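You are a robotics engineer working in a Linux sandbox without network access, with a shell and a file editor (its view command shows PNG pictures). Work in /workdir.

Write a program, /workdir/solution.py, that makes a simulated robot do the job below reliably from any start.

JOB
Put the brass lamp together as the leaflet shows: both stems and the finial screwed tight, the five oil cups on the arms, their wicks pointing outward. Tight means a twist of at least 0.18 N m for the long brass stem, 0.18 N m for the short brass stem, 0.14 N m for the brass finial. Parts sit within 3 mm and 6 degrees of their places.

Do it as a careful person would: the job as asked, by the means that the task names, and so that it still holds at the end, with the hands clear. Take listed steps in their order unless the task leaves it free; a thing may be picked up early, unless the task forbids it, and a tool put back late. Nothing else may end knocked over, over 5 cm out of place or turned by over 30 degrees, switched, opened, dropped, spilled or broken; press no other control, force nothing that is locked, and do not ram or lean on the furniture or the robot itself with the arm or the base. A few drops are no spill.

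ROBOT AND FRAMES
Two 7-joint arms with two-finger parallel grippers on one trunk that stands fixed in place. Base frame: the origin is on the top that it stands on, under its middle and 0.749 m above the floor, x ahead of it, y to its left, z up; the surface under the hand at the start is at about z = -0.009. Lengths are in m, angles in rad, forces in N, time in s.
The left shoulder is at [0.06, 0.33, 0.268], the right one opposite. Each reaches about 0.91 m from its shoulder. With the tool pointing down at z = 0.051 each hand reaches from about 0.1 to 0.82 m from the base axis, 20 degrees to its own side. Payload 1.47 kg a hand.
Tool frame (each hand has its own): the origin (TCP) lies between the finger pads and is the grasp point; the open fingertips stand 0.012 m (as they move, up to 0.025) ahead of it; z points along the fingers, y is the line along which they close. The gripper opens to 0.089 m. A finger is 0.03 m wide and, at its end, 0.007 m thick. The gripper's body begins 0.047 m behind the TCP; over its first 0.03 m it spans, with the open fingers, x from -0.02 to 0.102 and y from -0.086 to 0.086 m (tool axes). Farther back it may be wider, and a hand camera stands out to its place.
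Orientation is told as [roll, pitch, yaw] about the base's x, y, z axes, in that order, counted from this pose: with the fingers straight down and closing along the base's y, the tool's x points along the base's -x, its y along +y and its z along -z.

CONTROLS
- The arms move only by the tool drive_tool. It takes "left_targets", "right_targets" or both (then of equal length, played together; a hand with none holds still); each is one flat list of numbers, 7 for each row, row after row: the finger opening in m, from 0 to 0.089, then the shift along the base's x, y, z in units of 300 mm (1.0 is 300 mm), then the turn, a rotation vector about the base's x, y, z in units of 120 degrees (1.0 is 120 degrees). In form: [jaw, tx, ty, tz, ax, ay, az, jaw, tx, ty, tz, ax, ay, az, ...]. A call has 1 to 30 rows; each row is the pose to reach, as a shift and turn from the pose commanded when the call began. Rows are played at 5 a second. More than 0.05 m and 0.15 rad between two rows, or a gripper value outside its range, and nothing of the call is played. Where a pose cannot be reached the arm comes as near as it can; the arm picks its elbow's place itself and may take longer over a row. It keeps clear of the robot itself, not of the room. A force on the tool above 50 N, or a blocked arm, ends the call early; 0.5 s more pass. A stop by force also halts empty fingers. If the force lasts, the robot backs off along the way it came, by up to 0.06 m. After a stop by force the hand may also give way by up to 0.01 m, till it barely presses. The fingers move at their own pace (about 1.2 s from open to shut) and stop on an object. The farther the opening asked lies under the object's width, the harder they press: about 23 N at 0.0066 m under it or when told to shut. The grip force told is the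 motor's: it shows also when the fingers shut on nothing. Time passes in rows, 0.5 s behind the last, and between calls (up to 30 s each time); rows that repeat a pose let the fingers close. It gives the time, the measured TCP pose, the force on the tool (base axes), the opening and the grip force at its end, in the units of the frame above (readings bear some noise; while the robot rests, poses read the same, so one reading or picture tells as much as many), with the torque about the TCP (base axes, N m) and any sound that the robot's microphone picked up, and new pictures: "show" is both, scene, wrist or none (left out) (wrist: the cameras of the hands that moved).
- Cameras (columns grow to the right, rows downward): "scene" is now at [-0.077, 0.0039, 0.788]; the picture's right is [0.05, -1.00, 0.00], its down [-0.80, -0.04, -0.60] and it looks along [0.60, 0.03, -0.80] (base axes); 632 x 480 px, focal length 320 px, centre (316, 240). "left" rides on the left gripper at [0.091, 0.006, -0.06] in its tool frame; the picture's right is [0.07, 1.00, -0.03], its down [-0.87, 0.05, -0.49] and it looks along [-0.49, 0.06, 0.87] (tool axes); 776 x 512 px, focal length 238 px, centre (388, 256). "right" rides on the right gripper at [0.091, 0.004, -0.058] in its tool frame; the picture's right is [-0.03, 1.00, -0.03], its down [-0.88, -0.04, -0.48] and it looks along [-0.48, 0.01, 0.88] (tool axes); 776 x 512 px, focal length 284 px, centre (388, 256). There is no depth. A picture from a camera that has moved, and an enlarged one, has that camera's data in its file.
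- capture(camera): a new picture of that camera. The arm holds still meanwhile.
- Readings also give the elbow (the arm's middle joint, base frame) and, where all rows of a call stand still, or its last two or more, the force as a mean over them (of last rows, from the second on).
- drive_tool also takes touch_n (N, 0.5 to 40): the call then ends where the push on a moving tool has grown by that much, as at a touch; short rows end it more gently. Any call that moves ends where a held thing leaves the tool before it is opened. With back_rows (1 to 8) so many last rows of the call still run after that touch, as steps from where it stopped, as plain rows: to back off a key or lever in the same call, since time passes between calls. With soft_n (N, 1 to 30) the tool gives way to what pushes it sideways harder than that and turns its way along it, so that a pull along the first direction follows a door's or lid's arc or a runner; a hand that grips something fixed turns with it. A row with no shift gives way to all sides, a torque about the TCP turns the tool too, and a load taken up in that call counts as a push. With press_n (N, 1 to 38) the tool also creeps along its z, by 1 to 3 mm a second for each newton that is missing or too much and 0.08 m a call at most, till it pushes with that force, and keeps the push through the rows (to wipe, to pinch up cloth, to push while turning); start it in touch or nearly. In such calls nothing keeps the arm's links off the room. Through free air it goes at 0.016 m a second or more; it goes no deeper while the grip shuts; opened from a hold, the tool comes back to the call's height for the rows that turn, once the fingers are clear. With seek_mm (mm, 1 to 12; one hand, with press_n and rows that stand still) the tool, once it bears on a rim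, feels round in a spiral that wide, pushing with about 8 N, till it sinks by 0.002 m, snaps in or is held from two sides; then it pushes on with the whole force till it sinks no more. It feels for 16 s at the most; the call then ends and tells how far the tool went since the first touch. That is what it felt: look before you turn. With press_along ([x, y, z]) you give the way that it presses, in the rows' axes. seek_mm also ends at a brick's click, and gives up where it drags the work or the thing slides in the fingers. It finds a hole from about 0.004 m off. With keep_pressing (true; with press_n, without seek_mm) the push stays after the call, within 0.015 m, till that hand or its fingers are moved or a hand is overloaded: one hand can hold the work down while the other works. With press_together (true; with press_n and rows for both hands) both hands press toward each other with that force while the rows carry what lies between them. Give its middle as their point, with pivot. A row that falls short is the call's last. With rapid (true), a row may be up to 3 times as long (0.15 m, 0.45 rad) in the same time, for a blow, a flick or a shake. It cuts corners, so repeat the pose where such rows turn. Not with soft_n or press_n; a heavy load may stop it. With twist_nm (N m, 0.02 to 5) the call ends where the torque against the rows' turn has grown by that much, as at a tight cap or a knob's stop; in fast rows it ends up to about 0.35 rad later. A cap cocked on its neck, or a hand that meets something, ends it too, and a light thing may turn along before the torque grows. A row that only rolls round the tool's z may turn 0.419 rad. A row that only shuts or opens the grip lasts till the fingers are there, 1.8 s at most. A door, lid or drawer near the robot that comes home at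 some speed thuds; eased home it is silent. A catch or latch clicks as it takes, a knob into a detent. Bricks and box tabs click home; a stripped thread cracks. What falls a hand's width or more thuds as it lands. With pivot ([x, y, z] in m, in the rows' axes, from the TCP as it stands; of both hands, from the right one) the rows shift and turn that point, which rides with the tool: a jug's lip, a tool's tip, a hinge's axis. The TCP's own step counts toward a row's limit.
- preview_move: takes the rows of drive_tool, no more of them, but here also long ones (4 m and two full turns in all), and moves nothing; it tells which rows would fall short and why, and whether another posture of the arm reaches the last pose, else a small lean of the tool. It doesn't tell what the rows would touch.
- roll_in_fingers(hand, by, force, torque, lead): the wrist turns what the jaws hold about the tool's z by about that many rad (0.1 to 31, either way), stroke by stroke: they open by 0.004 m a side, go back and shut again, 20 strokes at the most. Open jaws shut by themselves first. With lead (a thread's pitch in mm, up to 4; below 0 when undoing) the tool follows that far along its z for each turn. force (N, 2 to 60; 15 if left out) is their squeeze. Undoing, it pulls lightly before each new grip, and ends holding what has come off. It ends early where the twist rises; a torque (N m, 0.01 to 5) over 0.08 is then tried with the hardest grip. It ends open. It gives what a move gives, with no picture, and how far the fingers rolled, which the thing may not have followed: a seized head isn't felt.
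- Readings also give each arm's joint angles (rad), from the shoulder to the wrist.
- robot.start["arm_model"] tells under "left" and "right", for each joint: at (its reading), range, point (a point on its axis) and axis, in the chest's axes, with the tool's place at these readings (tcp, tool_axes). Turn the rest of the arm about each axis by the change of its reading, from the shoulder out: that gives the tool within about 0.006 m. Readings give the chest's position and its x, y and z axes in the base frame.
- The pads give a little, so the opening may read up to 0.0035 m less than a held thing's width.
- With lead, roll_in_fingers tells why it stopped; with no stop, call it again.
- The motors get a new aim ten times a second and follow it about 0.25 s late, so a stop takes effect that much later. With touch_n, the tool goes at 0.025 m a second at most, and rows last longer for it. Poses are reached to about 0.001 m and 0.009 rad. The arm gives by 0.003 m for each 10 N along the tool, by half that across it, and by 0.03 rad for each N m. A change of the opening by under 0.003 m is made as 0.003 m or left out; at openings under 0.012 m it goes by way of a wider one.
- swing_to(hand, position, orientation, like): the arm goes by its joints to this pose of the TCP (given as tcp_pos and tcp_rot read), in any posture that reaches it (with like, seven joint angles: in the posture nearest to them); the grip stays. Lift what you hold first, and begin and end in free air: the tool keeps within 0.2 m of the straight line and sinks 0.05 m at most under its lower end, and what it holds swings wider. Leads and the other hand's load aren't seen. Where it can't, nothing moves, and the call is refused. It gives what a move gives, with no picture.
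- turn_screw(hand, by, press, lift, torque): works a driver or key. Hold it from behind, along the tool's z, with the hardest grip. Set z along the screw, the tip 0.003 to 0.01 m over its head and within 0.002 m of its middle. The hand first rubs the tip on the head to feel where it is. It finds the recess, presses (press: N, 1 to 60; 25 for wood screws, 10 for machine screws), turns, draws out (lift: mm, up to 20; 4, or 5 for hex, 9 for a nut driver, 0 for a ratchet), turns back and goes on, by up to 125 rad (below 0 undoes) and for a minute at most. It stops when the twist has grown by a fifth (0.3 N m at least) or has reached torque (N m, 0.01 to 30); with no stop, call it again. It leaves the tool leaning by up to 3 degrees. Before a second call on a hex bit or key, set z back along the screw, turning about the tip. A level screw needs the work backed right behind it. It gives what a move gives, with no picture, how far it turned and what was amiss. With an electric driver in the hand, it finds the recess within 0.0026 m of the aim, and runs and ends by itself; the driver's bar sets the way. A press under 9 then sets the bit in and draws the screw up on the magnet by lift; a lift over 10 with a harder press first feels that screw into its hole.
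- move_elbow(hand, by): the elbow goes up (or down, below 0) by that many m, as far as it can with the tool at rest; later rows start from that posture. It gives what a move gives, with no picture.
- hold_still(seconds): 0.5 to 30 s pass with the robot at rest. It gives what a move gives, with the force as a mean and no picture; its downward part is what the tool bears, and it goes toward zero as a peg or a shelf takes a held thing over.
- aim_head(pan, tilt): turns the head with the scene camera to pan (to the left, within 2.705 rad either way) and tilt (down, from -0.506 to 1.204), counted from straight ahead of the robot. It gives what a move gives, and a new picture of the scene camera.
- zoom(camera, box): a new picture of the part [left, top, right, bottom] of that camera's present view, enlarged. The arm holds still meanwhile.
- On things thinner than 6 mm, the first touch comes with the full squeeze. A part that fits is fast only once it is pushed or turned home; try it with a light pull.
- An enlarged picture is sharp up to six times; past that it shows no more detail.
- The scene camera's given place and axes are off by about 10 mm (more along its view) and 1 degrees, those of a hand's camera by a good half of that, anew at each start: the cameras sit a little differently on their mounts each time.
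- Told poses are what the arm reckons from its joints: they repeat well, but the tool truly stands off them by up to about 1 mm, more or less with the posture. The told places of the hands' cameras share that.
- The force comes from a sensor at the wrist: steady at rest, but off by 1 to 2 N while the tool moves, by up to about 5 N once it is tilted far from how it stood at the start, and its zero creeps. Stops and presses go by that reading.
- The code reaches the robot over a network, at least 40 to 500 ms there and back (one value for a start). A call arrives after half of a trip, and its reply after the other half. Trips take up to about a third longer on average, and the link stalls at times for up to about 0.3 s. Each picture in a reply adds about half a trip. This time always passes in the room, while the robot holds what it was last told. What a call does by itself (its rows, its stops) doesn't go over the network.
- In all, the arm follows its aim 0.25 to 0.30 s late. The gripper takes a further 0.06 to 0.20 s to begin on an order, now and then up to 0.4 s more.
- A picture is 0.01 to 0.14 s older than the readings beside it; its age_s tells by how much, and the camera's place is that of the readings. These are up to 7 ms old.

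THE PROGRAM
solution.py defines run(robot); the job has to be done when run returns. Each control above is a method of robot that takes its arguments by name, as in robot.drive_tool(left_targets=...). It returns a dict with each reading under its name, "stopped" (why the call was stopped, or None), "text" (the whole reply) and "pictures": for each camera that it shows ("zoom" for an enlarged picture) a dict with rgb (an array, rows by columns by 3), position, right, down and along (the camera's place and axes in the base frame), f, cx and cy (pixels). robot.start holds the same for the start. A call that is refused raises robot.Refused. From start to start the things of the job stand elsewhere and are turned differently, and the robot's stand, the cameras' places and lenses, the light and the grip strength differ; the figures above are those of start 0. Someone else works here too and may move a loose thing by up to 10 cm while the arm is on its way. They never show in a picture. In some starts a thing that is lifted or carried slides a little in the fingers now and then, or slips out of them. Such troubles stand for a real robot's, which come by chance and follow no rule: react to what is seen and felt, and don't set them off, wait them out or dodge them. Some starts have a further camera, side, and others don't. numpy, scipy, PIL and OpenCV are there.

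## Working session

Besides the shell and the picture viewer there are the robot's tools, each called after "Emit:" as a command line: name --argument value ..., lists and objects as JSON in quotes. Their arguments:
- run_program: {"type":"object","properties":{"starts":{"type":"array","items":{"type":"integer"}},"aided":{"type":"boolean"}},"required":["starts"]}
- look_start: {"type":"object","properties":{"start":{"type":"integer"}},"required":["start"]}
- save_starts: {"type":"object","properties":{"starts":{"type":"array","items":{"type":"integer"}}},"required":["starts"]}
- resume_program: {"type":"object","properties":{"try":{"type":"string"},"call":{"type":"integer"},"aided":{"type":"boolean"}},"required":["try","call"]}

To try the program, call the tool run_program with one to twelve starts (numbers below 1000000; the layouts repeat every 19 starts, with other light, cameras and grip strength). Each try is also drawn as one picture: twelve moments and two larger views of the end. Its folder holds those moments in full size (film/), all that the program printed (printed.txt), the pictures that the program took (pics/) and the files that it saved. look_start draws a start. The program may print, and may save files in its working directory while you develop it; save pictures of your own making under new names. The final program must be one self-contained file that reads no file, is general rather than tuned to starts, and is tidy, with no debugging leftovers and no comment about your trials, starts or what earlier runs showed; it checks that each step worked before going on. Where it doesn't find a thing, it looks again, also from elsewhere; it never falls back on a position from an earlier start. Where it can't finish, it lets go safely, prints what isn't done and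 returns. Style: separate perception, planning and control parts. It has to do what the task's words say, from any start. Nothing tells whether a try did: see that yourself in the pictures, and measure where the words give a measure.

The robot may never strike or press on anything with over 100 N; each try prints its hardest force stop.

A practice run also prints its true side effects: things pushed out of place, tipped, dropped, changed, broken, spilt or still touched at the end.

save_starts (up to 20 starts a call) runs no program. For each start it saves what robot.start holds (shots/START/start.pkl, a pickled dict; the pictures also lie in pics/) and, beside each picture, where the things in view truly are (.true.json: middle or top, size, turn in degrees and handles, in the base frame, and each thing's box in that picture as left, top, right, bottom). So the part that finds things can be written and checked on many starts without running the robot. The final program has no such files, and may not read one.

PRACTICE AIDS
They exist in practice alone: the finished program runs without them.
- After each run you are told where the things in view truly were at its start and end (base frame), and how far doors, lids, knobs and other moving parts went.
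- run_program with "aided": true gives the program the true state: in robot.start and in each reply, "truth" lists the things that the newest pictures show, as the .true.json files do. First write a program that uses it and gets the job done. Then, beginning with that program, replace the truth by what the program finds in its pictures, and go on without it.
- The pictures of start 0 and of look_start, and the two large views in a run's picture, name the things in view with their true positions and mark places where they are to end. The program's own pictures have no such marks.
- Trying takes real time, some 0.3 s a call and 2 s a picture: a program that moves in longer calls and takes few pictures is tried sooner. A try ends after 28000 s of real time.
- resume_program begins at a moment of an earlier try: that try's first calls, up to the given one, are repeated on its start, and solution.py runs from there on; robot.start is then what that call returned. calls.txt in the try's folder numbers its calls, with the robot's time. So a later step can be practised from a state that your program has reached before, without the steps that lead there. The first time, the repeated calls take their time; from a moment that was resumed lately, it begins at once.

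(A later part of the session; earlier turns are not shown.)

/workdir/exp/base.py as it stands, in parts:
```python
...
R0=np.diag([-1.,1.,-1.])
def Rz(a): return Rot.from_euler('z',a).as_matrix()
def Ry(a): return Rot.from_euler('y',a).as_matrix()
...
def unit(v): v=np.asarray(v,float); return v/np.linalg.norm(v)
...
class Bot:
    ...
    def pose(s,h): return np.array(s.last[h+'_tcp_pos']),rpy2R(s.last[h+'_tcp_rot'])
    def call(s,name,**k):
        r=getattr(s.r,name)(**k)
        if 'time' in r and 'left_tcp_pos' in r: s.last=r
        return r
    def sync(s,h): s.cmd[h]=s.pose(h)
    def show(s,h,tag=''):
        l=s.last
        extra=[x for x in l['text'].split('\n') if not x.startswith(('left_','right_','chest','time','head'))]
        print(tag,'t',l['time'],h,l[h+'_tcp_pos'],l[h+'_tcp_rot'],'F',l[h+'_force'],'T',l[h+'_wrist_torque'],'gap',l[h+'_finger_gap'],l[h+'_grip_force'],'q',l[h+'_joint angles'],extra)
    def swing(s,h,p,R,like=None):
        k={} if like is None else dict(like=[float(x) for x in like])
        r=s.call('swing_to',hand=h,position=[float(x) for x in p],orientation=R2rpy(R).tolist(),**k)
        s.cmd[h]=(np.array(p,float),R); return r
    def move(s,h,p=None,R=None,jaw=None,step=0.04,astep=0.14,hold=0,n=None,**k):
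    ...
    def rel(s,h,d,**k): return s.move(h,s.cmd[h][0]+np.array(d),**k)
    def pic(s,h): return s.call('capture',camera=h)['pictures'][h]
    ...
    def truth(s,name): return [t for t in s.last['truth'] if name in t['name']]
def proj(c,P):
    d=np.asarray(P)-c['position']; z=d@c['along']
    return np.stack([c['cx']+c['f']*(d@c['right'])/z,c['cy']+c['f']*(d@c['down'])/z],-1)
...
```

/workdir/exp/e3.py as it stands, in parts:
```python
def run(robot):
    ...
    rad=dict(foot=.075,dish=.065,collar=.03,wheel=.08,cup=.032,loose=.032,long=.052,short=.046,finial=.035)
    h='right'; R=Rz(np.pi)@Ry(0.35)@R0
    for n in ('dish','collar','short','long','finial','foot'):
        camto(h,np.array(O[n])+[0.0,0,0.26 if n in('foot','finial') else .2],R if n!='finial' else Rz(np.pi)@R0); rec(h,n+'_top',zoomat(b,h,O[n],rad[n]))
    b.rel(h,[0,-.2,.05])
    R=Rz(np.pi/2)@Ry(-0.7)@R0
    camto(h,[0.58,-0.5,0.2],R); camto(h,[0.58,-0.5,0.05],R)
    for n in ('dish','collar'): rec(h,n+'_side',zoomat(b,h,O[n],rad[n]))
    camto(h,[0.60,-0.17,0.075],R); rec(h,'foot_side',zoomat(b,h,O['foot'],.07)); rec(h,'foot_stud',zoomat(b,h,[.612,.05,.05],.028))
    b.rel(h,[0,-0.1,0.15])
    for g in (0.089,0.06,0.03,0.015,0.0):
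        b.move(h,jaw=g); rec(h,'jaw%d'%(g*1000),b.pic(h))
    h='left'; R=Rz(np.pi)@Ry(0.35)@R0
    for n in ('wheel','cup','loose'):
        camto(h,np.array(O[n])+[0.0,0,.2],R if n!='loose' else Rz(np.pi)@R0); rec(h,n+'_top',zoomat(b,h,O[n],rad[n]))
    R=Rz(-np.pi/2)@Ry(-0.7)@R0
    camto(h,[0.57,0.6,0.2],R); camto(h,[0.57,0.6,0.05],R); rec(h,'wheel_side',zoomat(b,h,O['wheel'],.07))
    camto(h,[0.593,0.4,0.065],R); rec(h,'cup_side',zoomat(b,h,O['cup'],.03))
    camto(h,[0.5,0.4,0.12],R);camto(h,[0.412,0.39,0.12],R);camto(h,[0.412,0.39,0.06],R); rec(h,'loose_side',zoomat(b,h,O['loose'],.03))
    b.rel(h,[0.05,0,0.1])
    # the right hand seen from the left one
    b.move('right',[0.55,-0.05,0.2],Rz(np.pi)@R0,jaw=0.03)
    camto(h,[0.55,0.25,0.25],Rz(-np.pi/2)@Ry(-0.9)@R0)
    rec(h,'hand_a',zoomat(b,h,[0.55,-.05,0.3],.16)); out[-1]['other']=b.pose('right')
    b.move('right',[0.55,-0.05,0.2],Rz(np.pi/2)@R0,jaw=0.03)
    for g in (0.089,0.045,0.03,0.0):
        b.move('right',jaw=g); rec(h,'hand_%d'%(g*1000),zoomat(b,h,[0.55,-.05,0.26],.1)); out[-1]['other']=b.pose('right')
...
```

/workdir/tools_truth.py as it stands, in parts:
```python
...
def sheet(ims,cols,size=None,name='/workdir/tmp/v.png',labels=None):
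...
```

View /workdir/tmp/v.png

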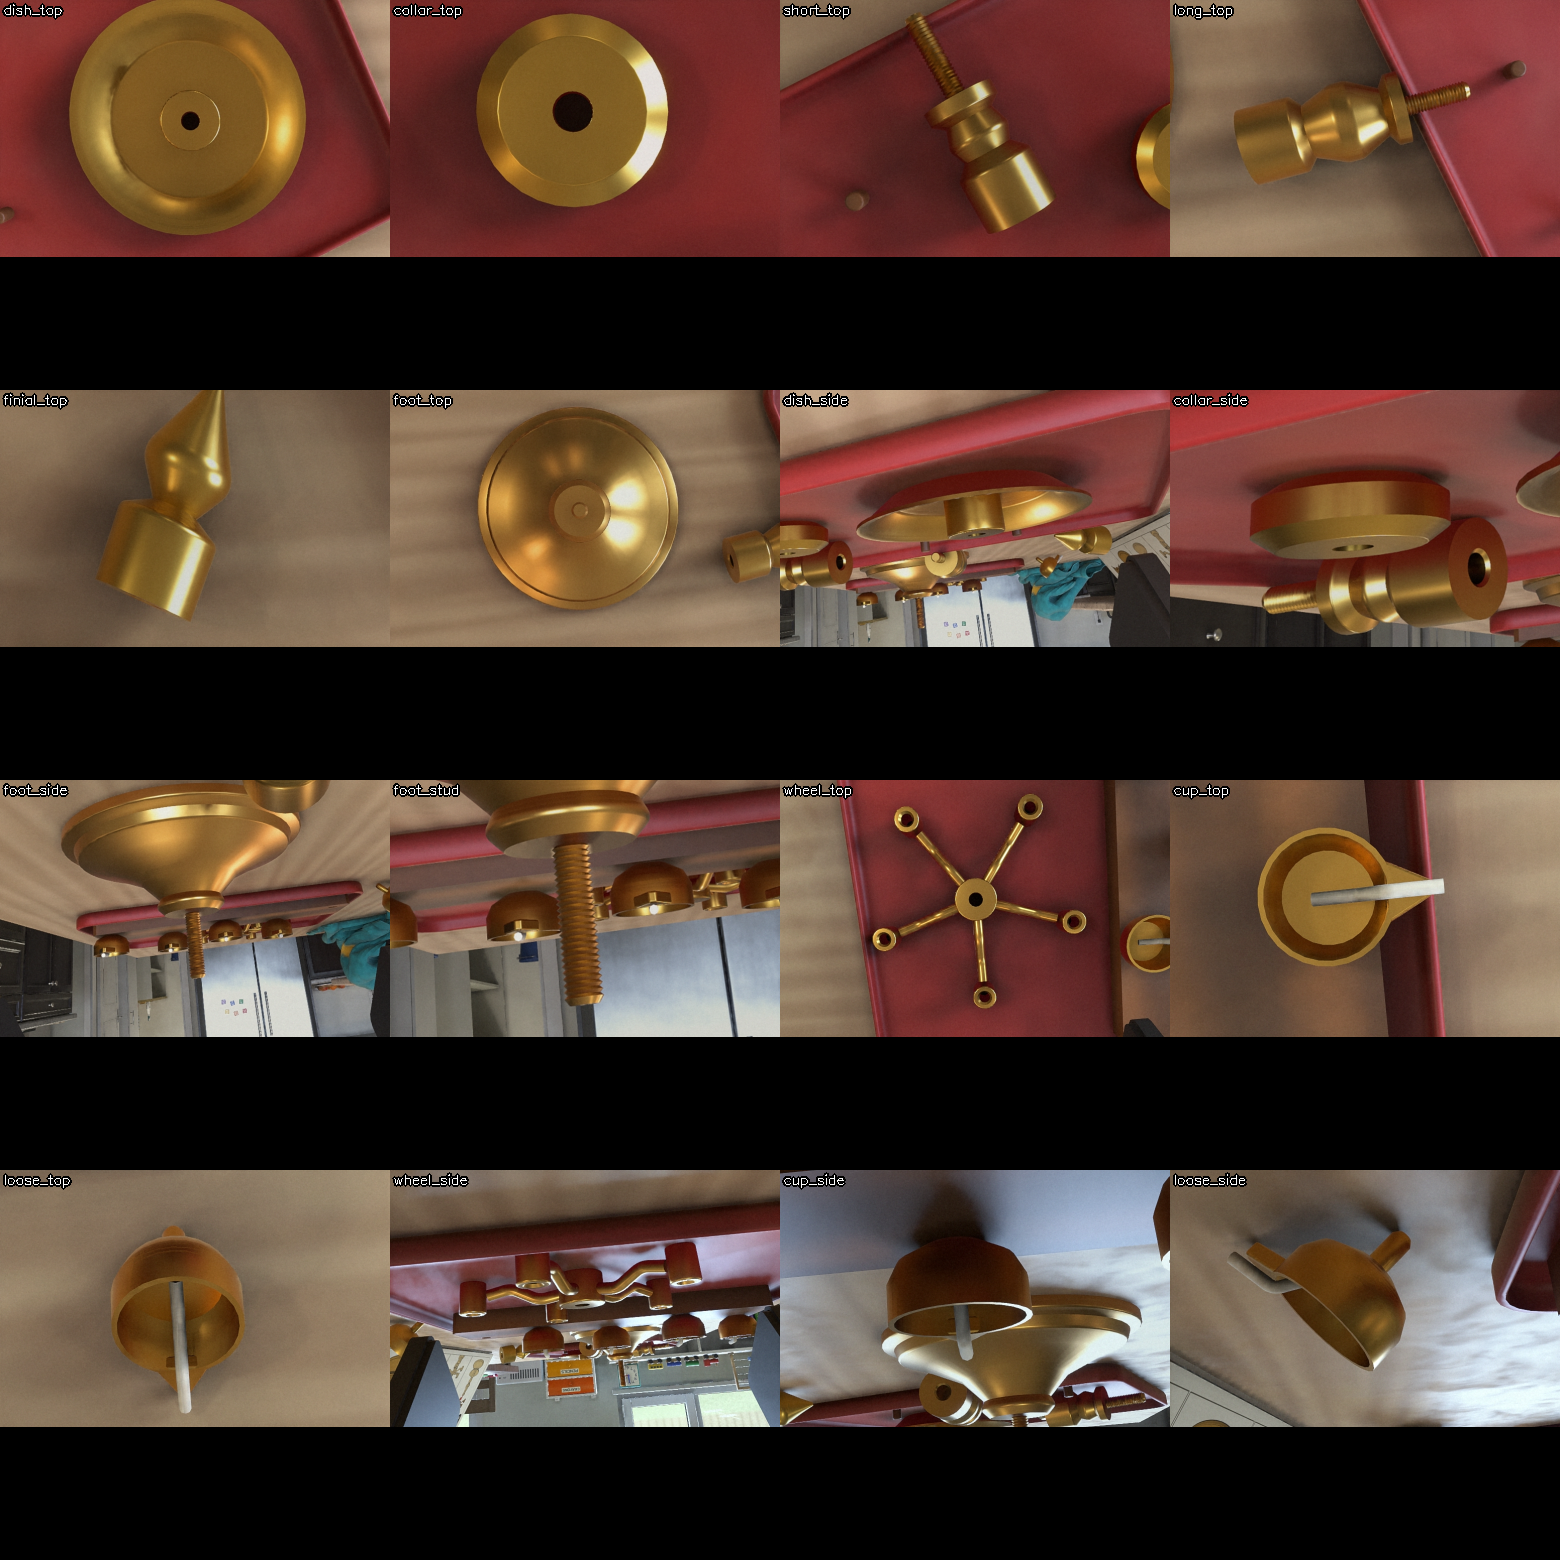

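View /workdir/tmp/w.png

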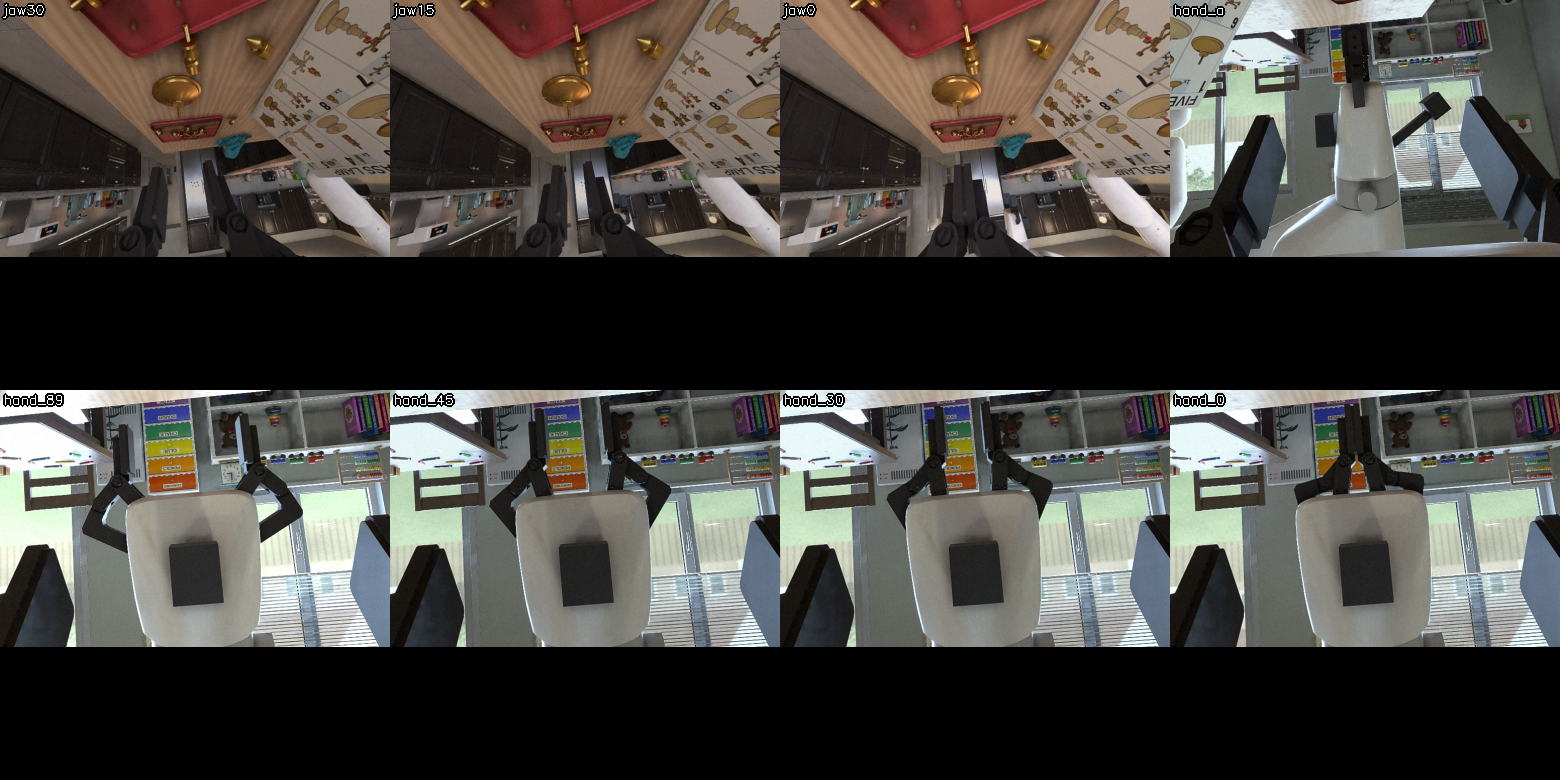

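```bash
cd /workdir; cat > tmp/ba.py <<'E'
import sys; sys.path.insert(0,'/workdir/exp'); sys.path.insert(0,'/workdir')
from base import *; from tools_truth import *
from scipy.optimize import least_squares
def axes(c): 
    u,_,v=np.linalg.svd(np.stack([c['right'],c['down'],c['along']],1)); return u@v
def ba(S):
    sift=cv2.SIFT_create(3000,contrastThreshold=0.015); F=[]
    for s in S:
        c=s['cam']; k,d=sift.detectAndCompute(cv2.cvtColor(c['rgb'],cv2.COLOR_RGB2GRAY),None)
        uv=np.array([x.pt for x in k])+0.25; F.append((np.c_[(uv-[c['cx'],c['cy']])/c['f'],np.ones(len(k))],d))
    I=[];J=[];A=[];B=[]
    for i in range(len(S)):
        for j in range(i):
            for m,n in cv2.BFMatcher().knnMatch(F[i][1],F[j][1],2):
                if m.distance<.75*n.distance and np.linalg.norm(F[i][0][m.queryIdx]-F[j][0][m.trainIdx])>.02: I.append(i);J.append(j);A.append(F[i][0][m.queryIdx]);B.append(F[j][0][m.trainIdx])
    I,J,A,B=map(np.array,(I,J,A,B)); Rs=np.array([axes(s['cam']) for s in S]); Ps=np.array([s['cam']['position'] for s in S])
    def res(x):
        R=Rs@Rot.from_rotvec(x[3:6]).as_matrix(); P=Ps+Rs@x[:3]; k=[1+x[6],1+x[6],1]
        a=np.einsum('nij,nj->ni',R[I],A*k); b=np.einsum('nij,nj->ni',R[J],B*k); t=P[I]-P[J]
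        na=np.einsum('nji,nj->ni',R[J],np.cross(t,a)); nb=np.einsum('nji,nj->ni',R[I],np.cross(t,b))
        return 280*(np.cross(t,a)*b).sum(1)/np.sqrt((na[:,:2]**2+nb[:,:2]**2).sum(1))
    x=np.zeros(7)
    for sc in (6,2,0.5): o=least_squares(res,x,loss='cauchy',f_scale=sc,x_scale=.01); x=o.x
    r=res(x); g=abs(r)<1.5
    print(len(r),g.sum(),'rms',r[g].std().round(2),'mm',x[:3]*1e3,'deg',np.degrees(x[3:6]),'f',x[6],'sd',np.sqrt(np.diag(np.linalg.inv(o.jac.T@o.jac)))*1e3*.4)
    return x
if __name__=='__main__':
    D=pickle.load(open('runs/006_start1/data.pkl','rb')); X={}
    for h in ('right','left'):
        S=[s for s in D['shots'] if s['h']==h]; t=time.time(); X[h]=ba(S); print(time.time()-t); ba(S[::2]); ba(S[1::2])
    pickle.dump(X,open('tmp/cal1.pkl','wb'))
E
python3 tmp/ba.py
```

```text
3152 3152 rms 0.0 mm [  160384.4187  1296938.5858 -2663596.3803] deg [25.635  -5.2009  8.6829] f -0.9999978038652859 sd [ 2093931.6306  6140141.8665 12107086.3507     1225.4992     5494.3519    23782.0149        0.0479]
14.207406520843506
634 634 rms 0.0 mm [ 116550.7333  302731.802  -541260.0435] deg [ 26.4712 -16.3242  20.6833] f -0.9999996324714613 sd [ 880742.8855 2230856.5549 3938990.7822   40887.0269   76461.2379  310442.6534       0.1283]
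542 542 rms 0.0 mm [ -701596.3815  -535787.2772 -1152773.8511] deg [ 3.5154 40.807  81.3273] f -0.9999982562248744 sd [7040094.1571 5418458.1968 7821989.5793   26223.9997    4945.1096   68213.4741       0.0991]
2618 2618 rms 0.0 mm [ -113037.762    917553.6543 -1782566.0194] deg [ 19.9482  22.2226 -80.44  ] f -0.999998606674649 sd [ 663963.4498 3413166.3725 6394209.0541    6209.7574    9130.3444   40053.6431       0.0652]
12.83249306678772
496 496 rms 0.0 mm [  75692.2183  350900.1041 -664971.9188] deg [ 28.007   10.5999 -64.3937] f -0.9999991137957104 sd [ 862092.3116 3543514.3943 6670319.7026    7933.9453   45225.4876  168509.1817       0.1469]
548 548 rms 0.0 mm [ -921814.6444  -581173.1147 -1324794.2834] deg [-25.427   30.3022 -14.9144] f -0.9999984198349412 sd [ 9275300.1649  6969494.6324 10227904.0694    17804.2596    13972.2255    61884.7483        0.1349]
```

```bash
cd /workdir; python3 - <<'E'
s=open('tmp/ba.py').read()
s=s.replace("    for sc in (6,2,0.5): o=least_squares(res,x,loss='cauchy',f_scale=sc,x_scale=.01); x=o.x","""    for sc in (6,2,0.7,0.4):
        g=abs(res(x))<4*sc
        o=least_squares(lambda x:np.r_[res(x)[g]/(1+x[6])],x,loss='cauchy',f_scale=sc,x_scale=.01,bounds=(-.04,.04)); x=o.x""")
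open('tmp/ba.py','w').write(s)
E
python3 tmp/ba.py
```

```text
3152 696 rms 0.6 mm [1.189  2.3245 2.7506] deg [-0.3584  0.1458  1.1462] f -0.006573340606635052 sd [0.1302 0.1164 0.1582 0.3367 0.4901 0.7226 0.66  ]
2.642850160598755
634 154 rms 0.73 mm [-2.5221  2.8417  8.2943] deg [-0.1133  0.9189  0.4924] f -0.0027279119128876734 sd [0.4029 0.2168 0.6996 0.7048 1.5813 2.2744 3.1244]
542 82 rms 0.62 mm [2.358  2.2072 0.6095] deg [-0.8219  0.0356  1.397 ] f -0.015011790877822053 sd [0.2945 0.4669 0.6987 1.1612 1.2639 1.6072 1.9774]
2618 561 rms 0.65 mm [ 3.3884  4.3834 -9.0669] deg [-0.0889  0.0589  0.2345] f -0.0018690362462534004 sd [0.1429 0.1429 0.163  0.4082 0.6197 0.9346 1.0607]
2.4123809337615967
496 125 rms 0.7 mm [ 3.8891  4.4644 -7.2595] deg [ 0.0543 -0.0387  0.0524] f -0.0038612215350841343 sd [0.4359 0.417  1.2716 1.366  1.9495 3.4993 3.9544]
548 65 rms 0.66 mm [ -4.3281   0.5512 -11.3802] deg [-0.0261  1.672  -1.6946] f -0.0078051610928642 sd [0.2071 0.3572 0.3592 1.314  1.0675 1.6279 2.3298]
```

```bash
cd /workdir; rm -f tmp/v.png; cat > tmp/prof.py <<'E'
import sys; sys.path.insert(0,'/workdir/tmp')
from ba import *
X=pickle.load(open('tmp/cal1.pkl','rb'))
S={s['tag']:s for s in pickle.load(open('runs/008_start1/data.pkl','rb'))['shots']}
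def fix(s):
    c=dict(s['cam']); x=X[s['h']]; R=axes(c); c['position']=c['position']+R@x[:3]; R=R@Rot.from_rotvec(x[3:6]).as_matrix(); c['right'],c['down'],c['along']=R.T; return c
def rect(tag,C,a,H,W,px=6,b=None):
    c=fix(S[tag]); C=np.array(C); a=unit(a); b=unit(np.cross(a,C-c['position'])) if b is None else np.array(b)
    u,v=np.meshgrid(np.arange(-W*px,W*px)/px,np.arange(H*px,-H*px,-1)/px)
    uv=proj(c,C+1e-3*(u[...,None]*b+v[...,None]*a)).astype(np.float32)
    im=cv2.remap(c['rgb'],uv[...,0],uv[...,1],cv2.INTER_CUBIC); im=(255*(im/255.)**.7).astype(np.uint8)
    for i in range(-H//5*5,H+1,5):
        for j in range(-W//5*5,W+1,5): cv2.circle(im,((j+W)*px,(H-i)*px),1 if i%10==0 and j%10==0 else 0,(0,0,255),-1)
        if i%10==0: cv2.putText(im,str(i),(0,(H-i)*px+4),0,.4,(0,0,255))
    cv2.line(im,(W*px,0),(W*px,8),(0,0,255))
    return im
def ax(y,t): y,t=np.radians([y,t]); return np.array([np.cos(y)*np.sin(t),np.sin(y)*np.sin(t),np.cos(t)])
r1=[rect('long_top',[.578,-.088,.013],ax(105+180,88),48,24,7),rect('short_top',[.683,-.172,.014],ax(23,91),48,22,7),rect('finial_top',[.452,-.081,.008],ax(-28,97),48,22,7),rect('loose_side',[.412,.253,.005],ax(178,47),24,22,14)]
r2=[rect('foot_side',[.612,.05,.034],[0,0,1],45,70,5),np.vstack([rect('dish_side',[.562,-.278,.01],[0,0,1],15,60,7),rect('collar_side',[.661,-.253,.007],[0,0,1],10,35,12)])]
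r1=np.hstack(r1); r2=np.hstack(r2); w=min(r1.shape[1],r2.shape[1])
Image.fromarray(np.vstack([r1[:,:w],r2[:,:w]])).save('tmp/v.png')
E
python3 tmp/prof.py
```

```text
(no output)
```

View /workdir/tmp/v.png

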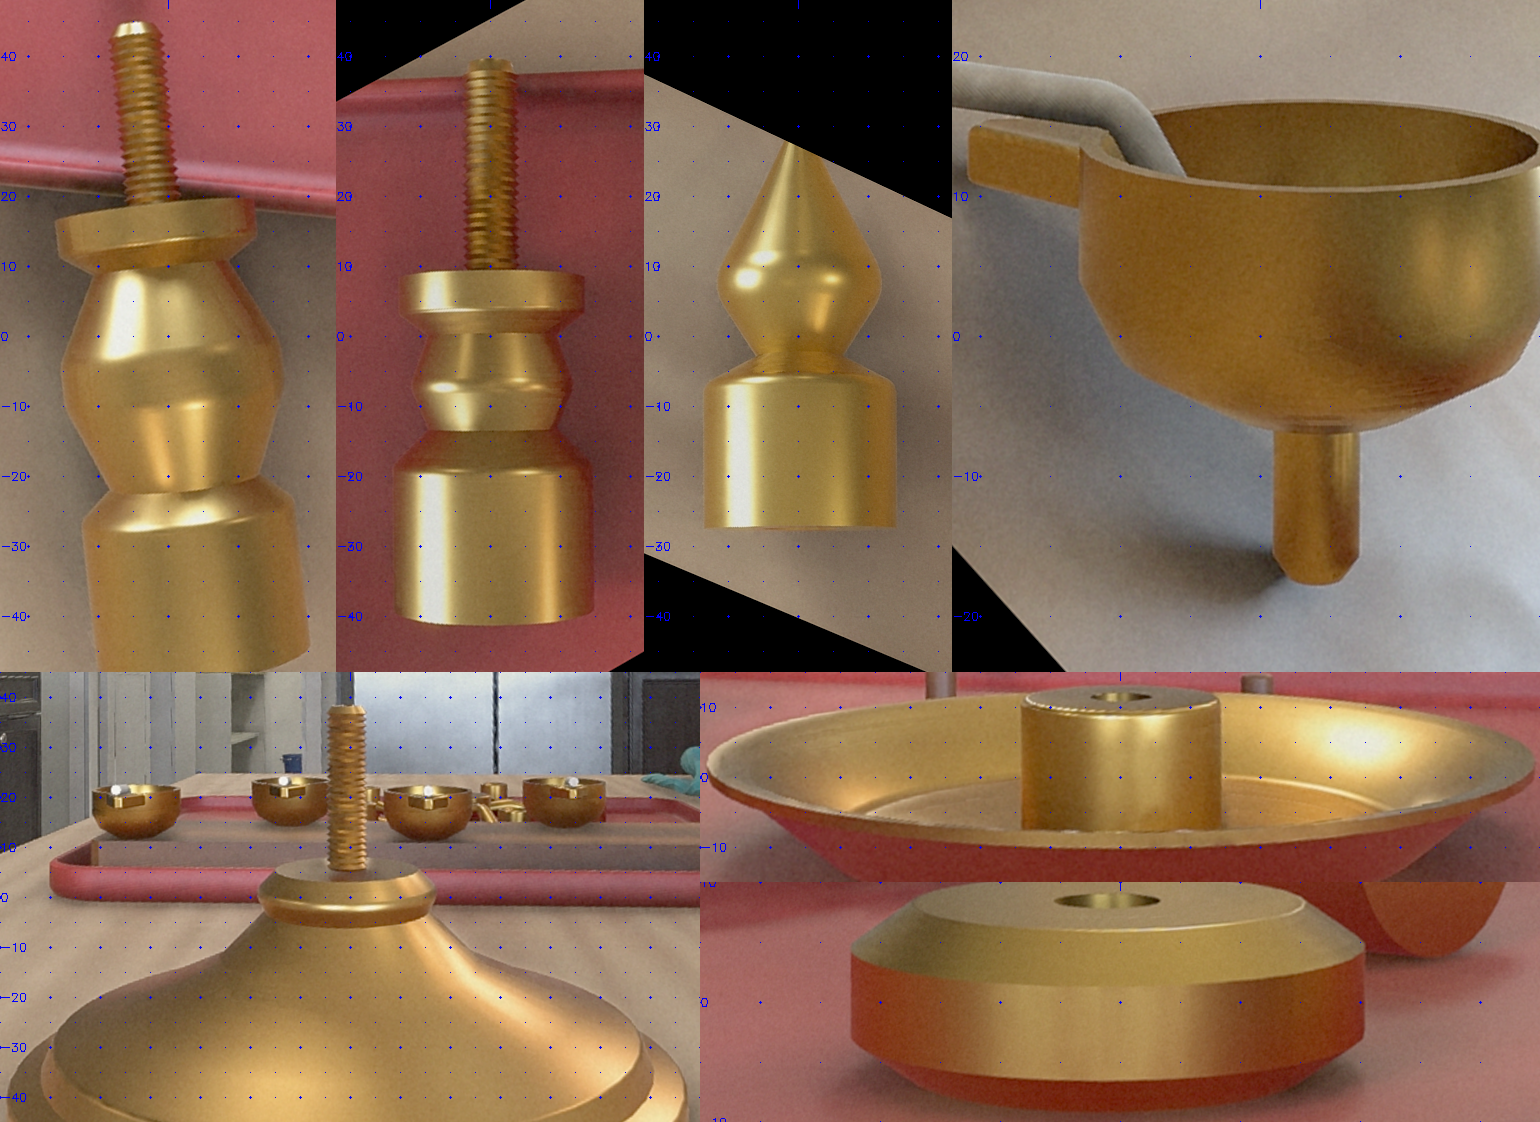

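```bash
cd /workdir; python3 - <<'E'
s=open('exp/base.py').read()
a=s.index("    def show("); b=s.index("    def swing(")
s=s[:a]+'''    def show(s,h,tag='',*names):
        l=s.last
        extra=[x for x in l['text'].split('\\n') if not x.startswith(('left_','right_','chest','time','head')) and 'joints allow' not in x]
        print(tag,'t',l['time'],l[h+'_tcp_pos'],'F',l[h+'_force'],'T',l[h+'_wrist_torque'],'g',l[h+'_finger_gap'],l[h+'_grip_force'],'q7',l[h+'_joint angles'][6],*extra,*[(n,t['centre'],t['yaw'],t['tilt']) for n in names for t in s.truth(n)])
'''+s[b:]
open('exp/base.py','w').write(s)
E
cat > exp/e4.py <<'E'
def run(robot):
    b=Bot(robot); h='right'; R=Rz(np.pi)@R0
    import os; print(os.getcwd(), os.path.exists('/workdir/exp'))
    b.call('capture',camera='scene')
    b.move(h,[.562,-.278,.08],R,jaw=.044); b.rel(h,[0,0,-.049],step=.02); b.show(h,'down','dish')
    b.move(h,jaw=.02); b.show(h,'grip','dish')
    b.rel(h,[0,0,.085]); b.show(h,'lift','dish'); b.move(h,[.612,.05,.116]); b.show(h,'over','dish')
    b.rel(h,[0,0,-.055],touch_n=3); b.show(h,'touch','dish','foot')
    if b.pose(h)[0][2]>.08:
        b.move(h,press_n=6,seek_mm=4,hold=3); b.show(h,'seek','dish','foot')
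    b.move(h,jaw=.044); b.rel(h,[0,0,.08]); b.show(h,'up','dish','foot')
    # long stem
    az=np.radians(-69); a=np.array([np.cos(az),np.sin(az),0]); c=np.array([.578,-.088,.013]); base=c-a*.0447; base[2]=.0115
    th=np.radians(25)
    Rg=Rz(az+np.pi)@Ry(-th)@R0
    G=base+a*.022; p=G-Rg[:,2]*.019
    b.move(h,p+[0,0,.1],Rg,jaw=.055); b.move(h,p,touch_n=4); b.show(h,'down','long'); b.pic(h)
    b.move(h,jaw=.02); b.show(h,'grip','long'); b.rel(h,[0,0,.1]); b.pic(h); b.show(h,'lift','long')
    ax=np.array([np.cos(az)*np.sin(np.radians(88)),np.sin(az)*np.sin(np.radians(88)),np.cos(np.radians(88))])
    bt=Rg.T@(base-p)
    Rp=Rz(np.pi+0.9)@Ry(np.radians(88)-th)@R0; print(Rp@Rg.T@ax)
    spot=np.array([.53,-.05,-.004])
    b.move(h,spot+[0,0,.08]-Rp@bt,Rp); b.pic(h); b.show(h,'turned','long'); print(b.last[h+'_joint angles'])
    b.rel(h,[0,0,-.07]); b.rel(h,[0,0,-.02],touch_n=3); b.pic(h); b.show(h,'set','long')
    b.move(h,jaw=.055); b.show(h,'open','long'); b.rel(h,-Rp[:,2]*.06); b.rel(h,[0,0,.1]); b.pic(h); b.show(h,'away','long')
    c=np.array(b.truth('long')[0]['centre']); b.move(h,c+[0,0,.1],R); b.move(h,c+[0,0,.0],touch_n=4); b.show(h,'down','long')
    b.move(h,jaw=.02); b.pic(h); b.show(h,'grip','long'); b.rel(h,[0,0,.085]); b.move(h,[.612,.05,b.cmd[h][0][2]]); b.pic(h); b.show(h,'over','long','foot')
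    b.rel(h,[0,0,-.03],touch_n=3); b.pic(h); b.show(h,'touch','long','foot')
E
cat exp/base.py exp/e4.py > solution.py
```

```text
(no output)
```

Emit:
resume_program --try "006_start1" --call 46 --aided true

```text
start 1: the program ran to its end; ended at 134 s after 34 calls; force stops 0; side effects: brass stem long is still touched; picture: runs/009_start1/film.png
truly, at the start (base frame, m): brass lamp foot middle [0.612, 0.05, 0.034], turned -73.0 degrees; brass drip dish middle [0.562, -0.278, 0.01], turned 146.0 degrees; brass collar middle [0.661, -0.253, 0.007], turned 5.0 degrees; brass arm wheel middle [0.57, 0.386, 0.009], turned 18.0 degrees; brass oil cup middle [0.704, 0.24, 0.019], turned -89.0 degrees; brass oil cup middle [0.648, 0.276, 0.019], turned -89.0 degrees; brass oil cup middle [0.593, 0.239, 0.019], turned -89.0 degrees; brass oil cup middle [0.537, 0.275, 0.019], turned -89.0 degrees; brass oil cup middle [0.412, 0.253, 0.005], turned 178.0 degrees; long brass stem middle [0.578, -0.088, 0.013], turned 105.0 degrees; short brass stem middle [0.683, -0.172, 0.014], turned 23.0 degrees; brass finial middle [0.452, -0.081, 0.008], turned -28.0 degrees; brass lamp leaflet middle [0.265, 0.018, 0.129], turned 97.0 degrees; red stem tray middle [0.595, -0.234, 0.004], turned 111.0 degrees; red cup tray middle [0.592, 0.337, 0.006], turned 91.0 degrees; teal t-shirt middle [0.325, 0.593, 0.028], its own corners (two of the hem, then the upper outer ends) [[0.319, 0.672, -0.002], [0.329, 0.6, -0.003], [0.228, 0.542, -0.003], [0.401, 0.649, -0.003]], the middle of its top edge [0.305, 0.509, 0.001], 20% lying open
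truly, at the end (base frame, m): brass lamp foot middle [0.61, 0.053, 0.034], turned -74.0 degrees; brass drip dish middle [0.611, 0.053, 0.049], turned 145.0 degrees; brass collar middle [0.661, -0.253, 0.007], turned 5.0 degrees; brass arm wheel middle [0.57, 0.386, 0.009], turned 18.0 degrees; brass oil cup middle [0.704, 0.24, 0.019], turned -89.0 degrees; brass oil cup middle [0.648, 0.276, 0.019], turned -89.0 degrees; brass oil cup middle [0.593, 0.239, 0.019], turned -89.0 degrees; brass oil cup middle [0.537, 0.275, 0.019], turned -89.0 degrees; brass oil cup middle [0.412, 0.253, 0.005], turned 178.0 degrees; long brass stem middle [0.613, 0.05, 0.116], turned -118.0 degrees; short brass stem middle [0.683, -0.172, 0.014], turned 26.0 degrees; brass finial middle [0.452, -0.081, 0.008], turned -28.0 degrees; red cup tray middle [0.592, 0.337, 0.006], turned 91.0 degrees; red stem tray middle [0.595, -0.234, 0.004], turned 111.0 degrees; brass lamp leaflet middle [0.265, 0.018, 0.129], turned 97.0 degrees; teal t-shirt middle [0.325, 0.593, 0.028], its own corners (two of the hem, then the upper outer ends) [[0.319, 0.672, -0.002], [0.329, 0.6, -0.003], [0.228, 0.542, -0.003], [0.401, 0.649, -0.003]], the middle of its top edge [0.305, 0.509, 0.001], 20% lying open
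6.5 [0.612, 0.0529, 0.0671] F [-4.4, 2.8, 2.9] T [0.15, 0.15, -0.04] g 0.0268 21.9 q7 0.55 the right tool went since the first touch: [-0.0008, 0.0026, -0.0027] ('dish', [0.611, 0.053, 0.049], 145.0, 0) ('foot', [0.61, 0.053, 0.034], -74.0, 0)
up t 99.3 [0.6153, 0.049, 0.1464] F [-0.1, -0.2, -0.3] T [0.04, -0.01, 0.0] g 0.0436 0.0 q7 0.571 ('dish', [0.611, 0.053, 0.049], 145.0, 0) ('foot', [0.61, 0.053, 0.034], -74.0, 0)
down t 106.8 [0.5757, -0.0782, 0.0274] F [0.3, 0.0, -0.1] T [0.01, 0.05, 0.02] g 0.0548 0.0 q7 1.075 ('long', [0.578, -0.088, 0.013], 106.0, 88)
grip t 108.5 [0.5761, -0.0783, 0.0275] F [1.1, 0.1, 0.8] T [-0.01, 0.0, -0.03] g 0.0304 28.0 q7 1.075 ('long', [0.579, -0.087, 0.012], -170.0, 88)
lift t 109.7 [0.5751, -0.0786, 0.1263] F [0.0, -0.2, -3.3] T [0.02, 0.0, -0.01] g 0.0304 27.6 q7 1.197 ('long', [0.578, -0.087, 0.111], -170.0, 88)
[0. 0. 1.]
turned t 114.2 [0.5229, -0.0673, 0.1045] F [0.2, -0.3, -3.1] T [-0.02, 0.09, 0.05] g 0.0304 28.1 q7 -2.751 ('long', [0.533, -0.056, 0.113], -118.0, 1)
[0.356, 0.227, 0.035, 2.412, 2.395, 0.682, -2.751]
set t 116.5 [0.5232, -0.0667, 0.0329] F [-0.1, -0.5, -2.9] T [-0.01, 0.07, 0.02] g 0.0304 28.0 q7 -2.899 stopped in row 1 (right hand): the force on the tool changed by as much as was asked; the commanded pose now lies on the row's line, as far along as the tool got ('long', [0.533, -0.055, 0.041], -118.0, 2)
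open t 118.0 [0.5232, -0.0665, 0.0329] F [-0.1, -0.5, 0.3] T [0.02, 0.05, 0.04] g 0.0548 0.0 q7 -2.899 ('long', [0.532, -0.054, 0.041], -118.0, 0)
away t 120.2 [0.4893, -0.1089, 0.1601] F [0.1, -0.1, 0.0] T [0.02, 0.03, 0.02] g 0.0548 0.0 q7 -2.566 ('long', [0.532, -0.054, 0.041], -118.0, 0)
down t 127.9 [0.5318, -0.0542, 0.0411] F [0.3, 0.3, -0.1] T [-0.04, 0.05, 0.0] g 0.0548 0.0 q7 0.494 ('long', [0.532, -0.054, 0.041], -118.0, 0)
grip t 129.5 [0.5318, -0.0542, 0.0411] F [0.2, -0.1, 0.0] T [0.0, 0.07, -0.01] g 0.0308 27.8 q7 0.494 ('long', [0.532, -0.054, 0.041], -118.0, 0)
over t 132.2 [0.612, 0.05, 0.1253] F [0.3, 0.0, -4.2] T [0.02, 0.04, 0.0] g 0.0308 27.5 q7 0.585 ('long', [0.612, 0.05, 0.125], -118.0, 0) ('foot', [0.61, 0.053, 0.034], -74.0, 0)
touch t 133.7 [0.6125, 0.0498, 0.116] F [0.5, -0.4, -1.9] T [-0.05, 0.05, 0.0] g 0.0308 27.7 q7 0.585 stopped in row 1 (right hand): the force on the tool changed by as much as was asked; the commanded pose now lies on the row's line, as far along as the tool got ('long', [0.613, 0.05, 0.116], -118.0, 1) ('foot', [0.61, 0.053, 0.034], -74.0, 0)
```

```bash
cd /workdir; d=$(ls -d runs/* | tail -1); head -12 $d/printed.txt; tail -1 $d/calls.txt; rm -f tmp/v.png; cat > last.py <<'E'
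import sys,glob
from tools_truth import *
d=sorted(glob.glob('runs/*'))[-1]; n=int(sys.argv[1])
F=[f for f in sorted(glob.glob(d+'/pics/*.png')) if 'scene' not in f and 'side' not in f][-n:]
sheet([np.array(Image.open(f).convert('RGB')) for f in F],3,(500,330),labels=[f.split('/')[-1] for f in F])
E
python3 last.py 9
```

```text
/workdir/runs/009_start1 True
down t 70.1 [0.5625, -0.2782, 0.0313] F [0.2, 0.0, 0.3] T [-0.01, 0.01, 0.0] g 0.0444 0.1 q7 -0.021 ('dish', [0.562, -0.278, 0.01], 146.0, 0)
grip t 72.0 [0.5622, -0.278, 0.0312] F [0.2, 0.2, -0.2] T [-0.03, 0.02, -0.03] g 0.0268 22.0 q7 -0.021 ('dish', [0.562, -0.278, 0.01], 144.0, 0)
lift t 73.2 [0.5607, -0.2783, 0.1155] F [0.1, 0.1, -2.5] T [-0.02, 0.01, -0.01] g 0.0268 22.3 q7 0.035 ('dish', [0.56, -0.278, 0.095], 144.0, 0)
over t 75.6 [0.6122, 0.05, 0.116] F [0.7, -0.3, -2.3] T [0.03, 0.05, 0.0] g 0.0268 22.1 q7 0.562 ('dish', [0.611, 0.05, 0.095], 144.0, 0)
touch t 77.3 [0.6122, 0.05, 0.1002] F [0.1, 0.0, -2.2] T [-0.01, 0.01, 0.0] g 0.0268 21.9 q7 0.56 stopped in row 1 (right hand): the force on the tool changed by as much as was asked; the commanded pose now lies on the row's line, as far along as the tool got ('dish', [0.611, 0.05, 0.079], 144.0, 1) ('foot', [0.612, 0.05, 0.034], -73.0, 0)
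seek t 96.5 [0.612, 0.0529, 0.0671] F [-4.4, 2.8, 2.9] T [0.15, 0.15, -0.04] g 0.0268 21.9 q7 0.55 the right tool went since the first touch: [-0.0008, 0.0026, -0.0027] ('dish', [0.611, 0.053, 0.049], 145.0, 0) ('foot', [0.61, 0.053, 0.034], -74.0, 0)
up t 99.3 [0.6153, 0.049, 0.1464] F [-0.1, -0.2, -0.3] T [0.04, -0.01, 0.0] g 0.0436 0.0 q7 0.571 ('dish', [0.611, 0.053, 0.049], 145.0, 0) ('foot', [0.61, 0.053, 0.034], -74.0, 0)
down t 106.8 [0.5757, -0.0782, 0.0274] F [0.3, 0.0, -0.1] T [0.01, 0.05, 0.02] g 0.0548 0.0 q7 1.075 ('long', [0.578, -0.088, 0.013], 106.0, 88)
grip t 108.5 [0.5761, -0.0783, 0.0275] F [1.1, 0.1, 0.8] T [-0.01, 0.0, -0.03] g 0.0304 28.0 q7 1.075 ('long', [0.579, -0.087, 0.012], -170.0, 88)
lift t 109.7 [0.5751, -0.0786, 0.1263] F [0.0, -0.2, -3.3] T [0.02, 0.0, -0.01] g 0.0304 27.6 q7 1.197 ('long', [0.578, -0.087, 0.111], -170.0, 88)
[0. 0. 1.]
80 133.8 s capture
```

View /workdir/tmp/v.png

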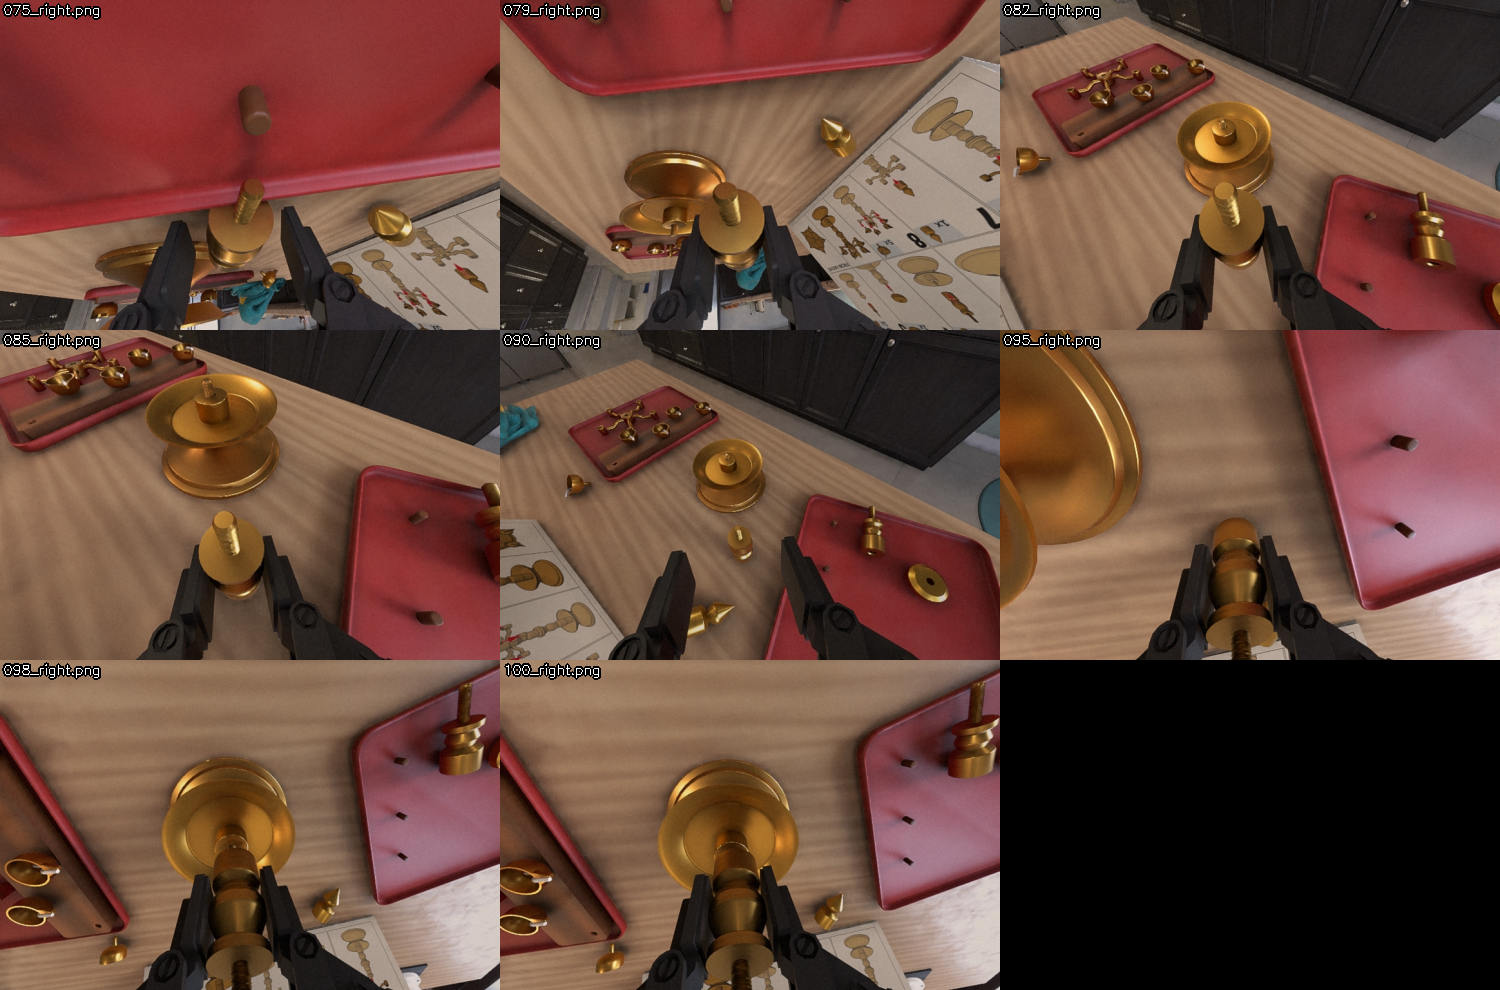

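```bash
cd /workdir; cat > exp/e5.py <<'E'
def run(robot):
    b=Bot(robot); h='right'; R=Rz(np.pi)@R0; b.jaw[h]=.02
    b.call('capture',camera='scene')
    b.move(h,[.6125,.0498,.121],R); b.move(h,[.6103,.053,.120],R,hold=2); b.show(h,'over','long','foot')
    b.rel(h,[0,0,-.012],touch_n=5,n=12); b.show(h,'touch','long')
    b.move(h,press_n=4,hold=3); b.show(h,'press','long')
    for i in range(2):
        b.move(h,R=Rz(-1.0)@b.cmd[h][1],press_n=4,astep=.25); b.show(h,'turn','long','foot')
    for i in range(3):
        r=b.call('roll_in_fingers',hand=h,by=31,lead=1.25,torque=0.3); b.show(h,'roll','long','foot')
        if 'twist' in r['text']: break
    b.pic(h)
E
cat exp/base.py exp/e5.py > solution.py
```

```text
(no output)
```

Emit:
resume_program --try "009_start1" --call 80 --aided true

```text
start 1: the program ran to its end; ended at 327 s after 11 calls; force stops 0; side effects: none; picture: runs/010_start1/film.png
truly, at the start (base frame, m): brass lamp foot middle [0.612, 0.05, 0.034], turned -73.0 degrees; brass drip dish middle [0.562, -0.278, 0.01], turned 146.0 degrees; brass collar middle [0.661, -0.253, 0.007], turned 5.0 degrees; brass arm wheel middle [0.57, 0.386, 0.009], turned 18.0 degrees; brass oil cup middle [0.704, 0.24, 0.019], turned -89.0 degrees; brass oil cup middle [0.648, 0.276, 0.019], turned -89.0 degrees; brass oil cup middle [0.593, 0.239, 0.019], turned -89.0 degrees; brass oil cup middle [0.537, 0.275, 0.019], turned -89.0 degrees; brass oil cup middle [0.412, 0.253, 0.005], turned 178.0 degrees; long brass stem middle [0.578, -0.088, 0.013], turned 105.0 degrees; short brass stem middle [0.683, -0.172, 0.014], turned 23.0 degrees; brass finial middle [0.452, -0.081, 0.008], turned -28.0 degrees; brass lamp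 leaflet middle [0.265, 0.018, 0.129], turned 97.0 degrees; red stem tray middle [0.595, -0.234, 0.004], turned 111.0 degrees; red cup tray middle [0.592, 0.337, 0.006], turned 91.0 degrees; teal t-shirt middle [0.325, 0.593, 0.028], its own corners (two of the hem, then the upper outer ends) [[0.319, 0.672, -0.002], [0.329, 0.6, -0.003], [0.228, 0.542, -0.003], [0.401, 0.649, -0.003]], the middle of its top edge [0.305, 0.509, 0.001], 20% lying open
truly, at the end (base frame, m): brass lamp foot middle [0.61, 0.053, 0.034], turned -75.0 degrees; brass drip dish middle [0.61, 0.052, 0.049], turned 152.0 degrees; brass collar middle [0.661, -0.254, 0.007], turned 5.0 degrees; brass arm wheel middle [0.57, 0.386, 0.009], turned 18.0 degrees; brass oil cup middle [0.704, 0.24, 0.019], turned -89.0 degrees; brass oil cup middle [0.648, 0.276, 0.019], turned -89.0 degrees; brass oil cup middle [0.593, 0.239, 0.019], turned -89.0 degrees; brass oil cup middle [0.537, 0.275, 0.019], turned -89.0 degrees; brass oil cup middle [0.412, 0.253, 0.005], turned 178.0 degrees; long brass stem middle [0.583, -0.09, 0.012], turned -166.0 degrees; short brass stem middle [0.683, -0.173, 0.014], turned 97.0 degrees; brass finial middle [0.452, -0.081, 0.008], turned -28.0 degrees; red cup tray middle [0.592, 0.337, 0.006], turned 91.0 degrees; red stem tray middle [0.596, -0.235, 0.004], turned 111.0 degrees; brass lamp leaflet middle [0.265, 0.018, 0.129], turned 97.0 degrees; teal t-shirt middle [0.325, 0.593, 0.028], its own corners (two of the hem, then the upper outer ends) [[0.319, 0.672, -0.002], [0.329, 0.6, -0.003], [0.228, 0.542, -0.003], [0.401, 0.649, -0.003]], the middle of its top edge [0.305, 0.509, 0.001], 20% lying open
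over t 136.4 [0.6104, 0.0524, 0.1211] F [0.4, 0.0, -0.2] T [0.0, 0.06, 0.0] g 0.0196 0.0 q7 0.555 ('long', [0.583, -0.09, 0.012], -166.0, 88) ('foot', [0.61, 0.053, 0.034], -74.0, 0)
touch t 139.4 [0.6098, 0.0527, 0.1089] F [0.1, 0.0, -0.3] T [0.0, 0.02, 0.0] g 0.0196 0.0 q7 0.555 ('long', [0.583, -0.09, 0.012], -166.0, 88)
press t 140.8 [0.6102, 0.053, 0.1004] F [0.2, 0.0, -0.4] T [0.0, 0.03, 0.0] g 0.0196 0.1 q7 0.553 ('long', [0.583, -0.09, 0.012], -166.0, 88)
turn t 142.5 [0.6101, 0.0528, 0.0914] F [0.2, 0.1, -0.1] T [-0.01, 0.04, 0.0] g 0.0196 0.1 q7 1.477 ('long', [0.583, -0.09, 0.012], -166.0, 88) ('foot', [0.61, 0.053, 0.034], -74.0, 0)
turn t 144.2 [0.611, 0.0528, 0.0841] F [-1.1, -1.5, 5.6] T [-0.04, 0.15, 0.03] g 0.02 0.1 q7 2.417 ('long', [0.583, -0.09, 0.012], -166.0, 88) ('foot', [0.61, 0.053, 0.034], -74.0, 0)
roll t 205.4 [0.6096, 0.0522, 0.0851] F [0.2, 0.1, -0.2] T [-0.01, 0.04, 0.0] g 0.0144 0.0 q7 2.793 fingers rolled: 16.057 strokes: 6 ('long', [0.583, -0.09, 0.012], -166.0, 88) ('foot', [0.61, 0.053, 0.034], -74.0, 0)
roll t 265.4 [0.6105, 0.0533, 0.0847] F [-0.1, -0.1, 0.0] T [0.01, -0.01, 0.0] g 0.0144 0.0 q7 2.813 fingers rolled: 15.708 strokes: 6 ('long', [0.583, -0.09, 0.012], -166.0, 88) ('foot', [0.61, 0.053, 0.034], -74.0, 0)
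roll t 326.6 [0.6101, 0.0527, 0.0846] F [0.1, 0.3, -0.2] T [-0.04, 0.02, 0.0] g 0.0144 0.1 q7 2.824 fingers rolled: 15.708 strokes: 6 ('long', [0.583, -0.09, 0.012], -166.0, 88) ('foot', [0.61, 0.053, 0.034], -75.0, 0)
```

```bash
cd /workdir; d=$(ls -d runs/* | tail -1); head -c -1900 $d/printed.txt; tail -9 $d/calls.txt
```

```text
83 136.4 s drive_tool
84 139.4 s drive_tool
85 140.8 s drive_tool
86 142.5 s drive_tool
87 144.2 s drive_tool
88 205.4 s roll_in_fingers
89 265.4 s roll_in_fingers
90 326.6 s roll_in_fingers
91 326.6 s capture
```

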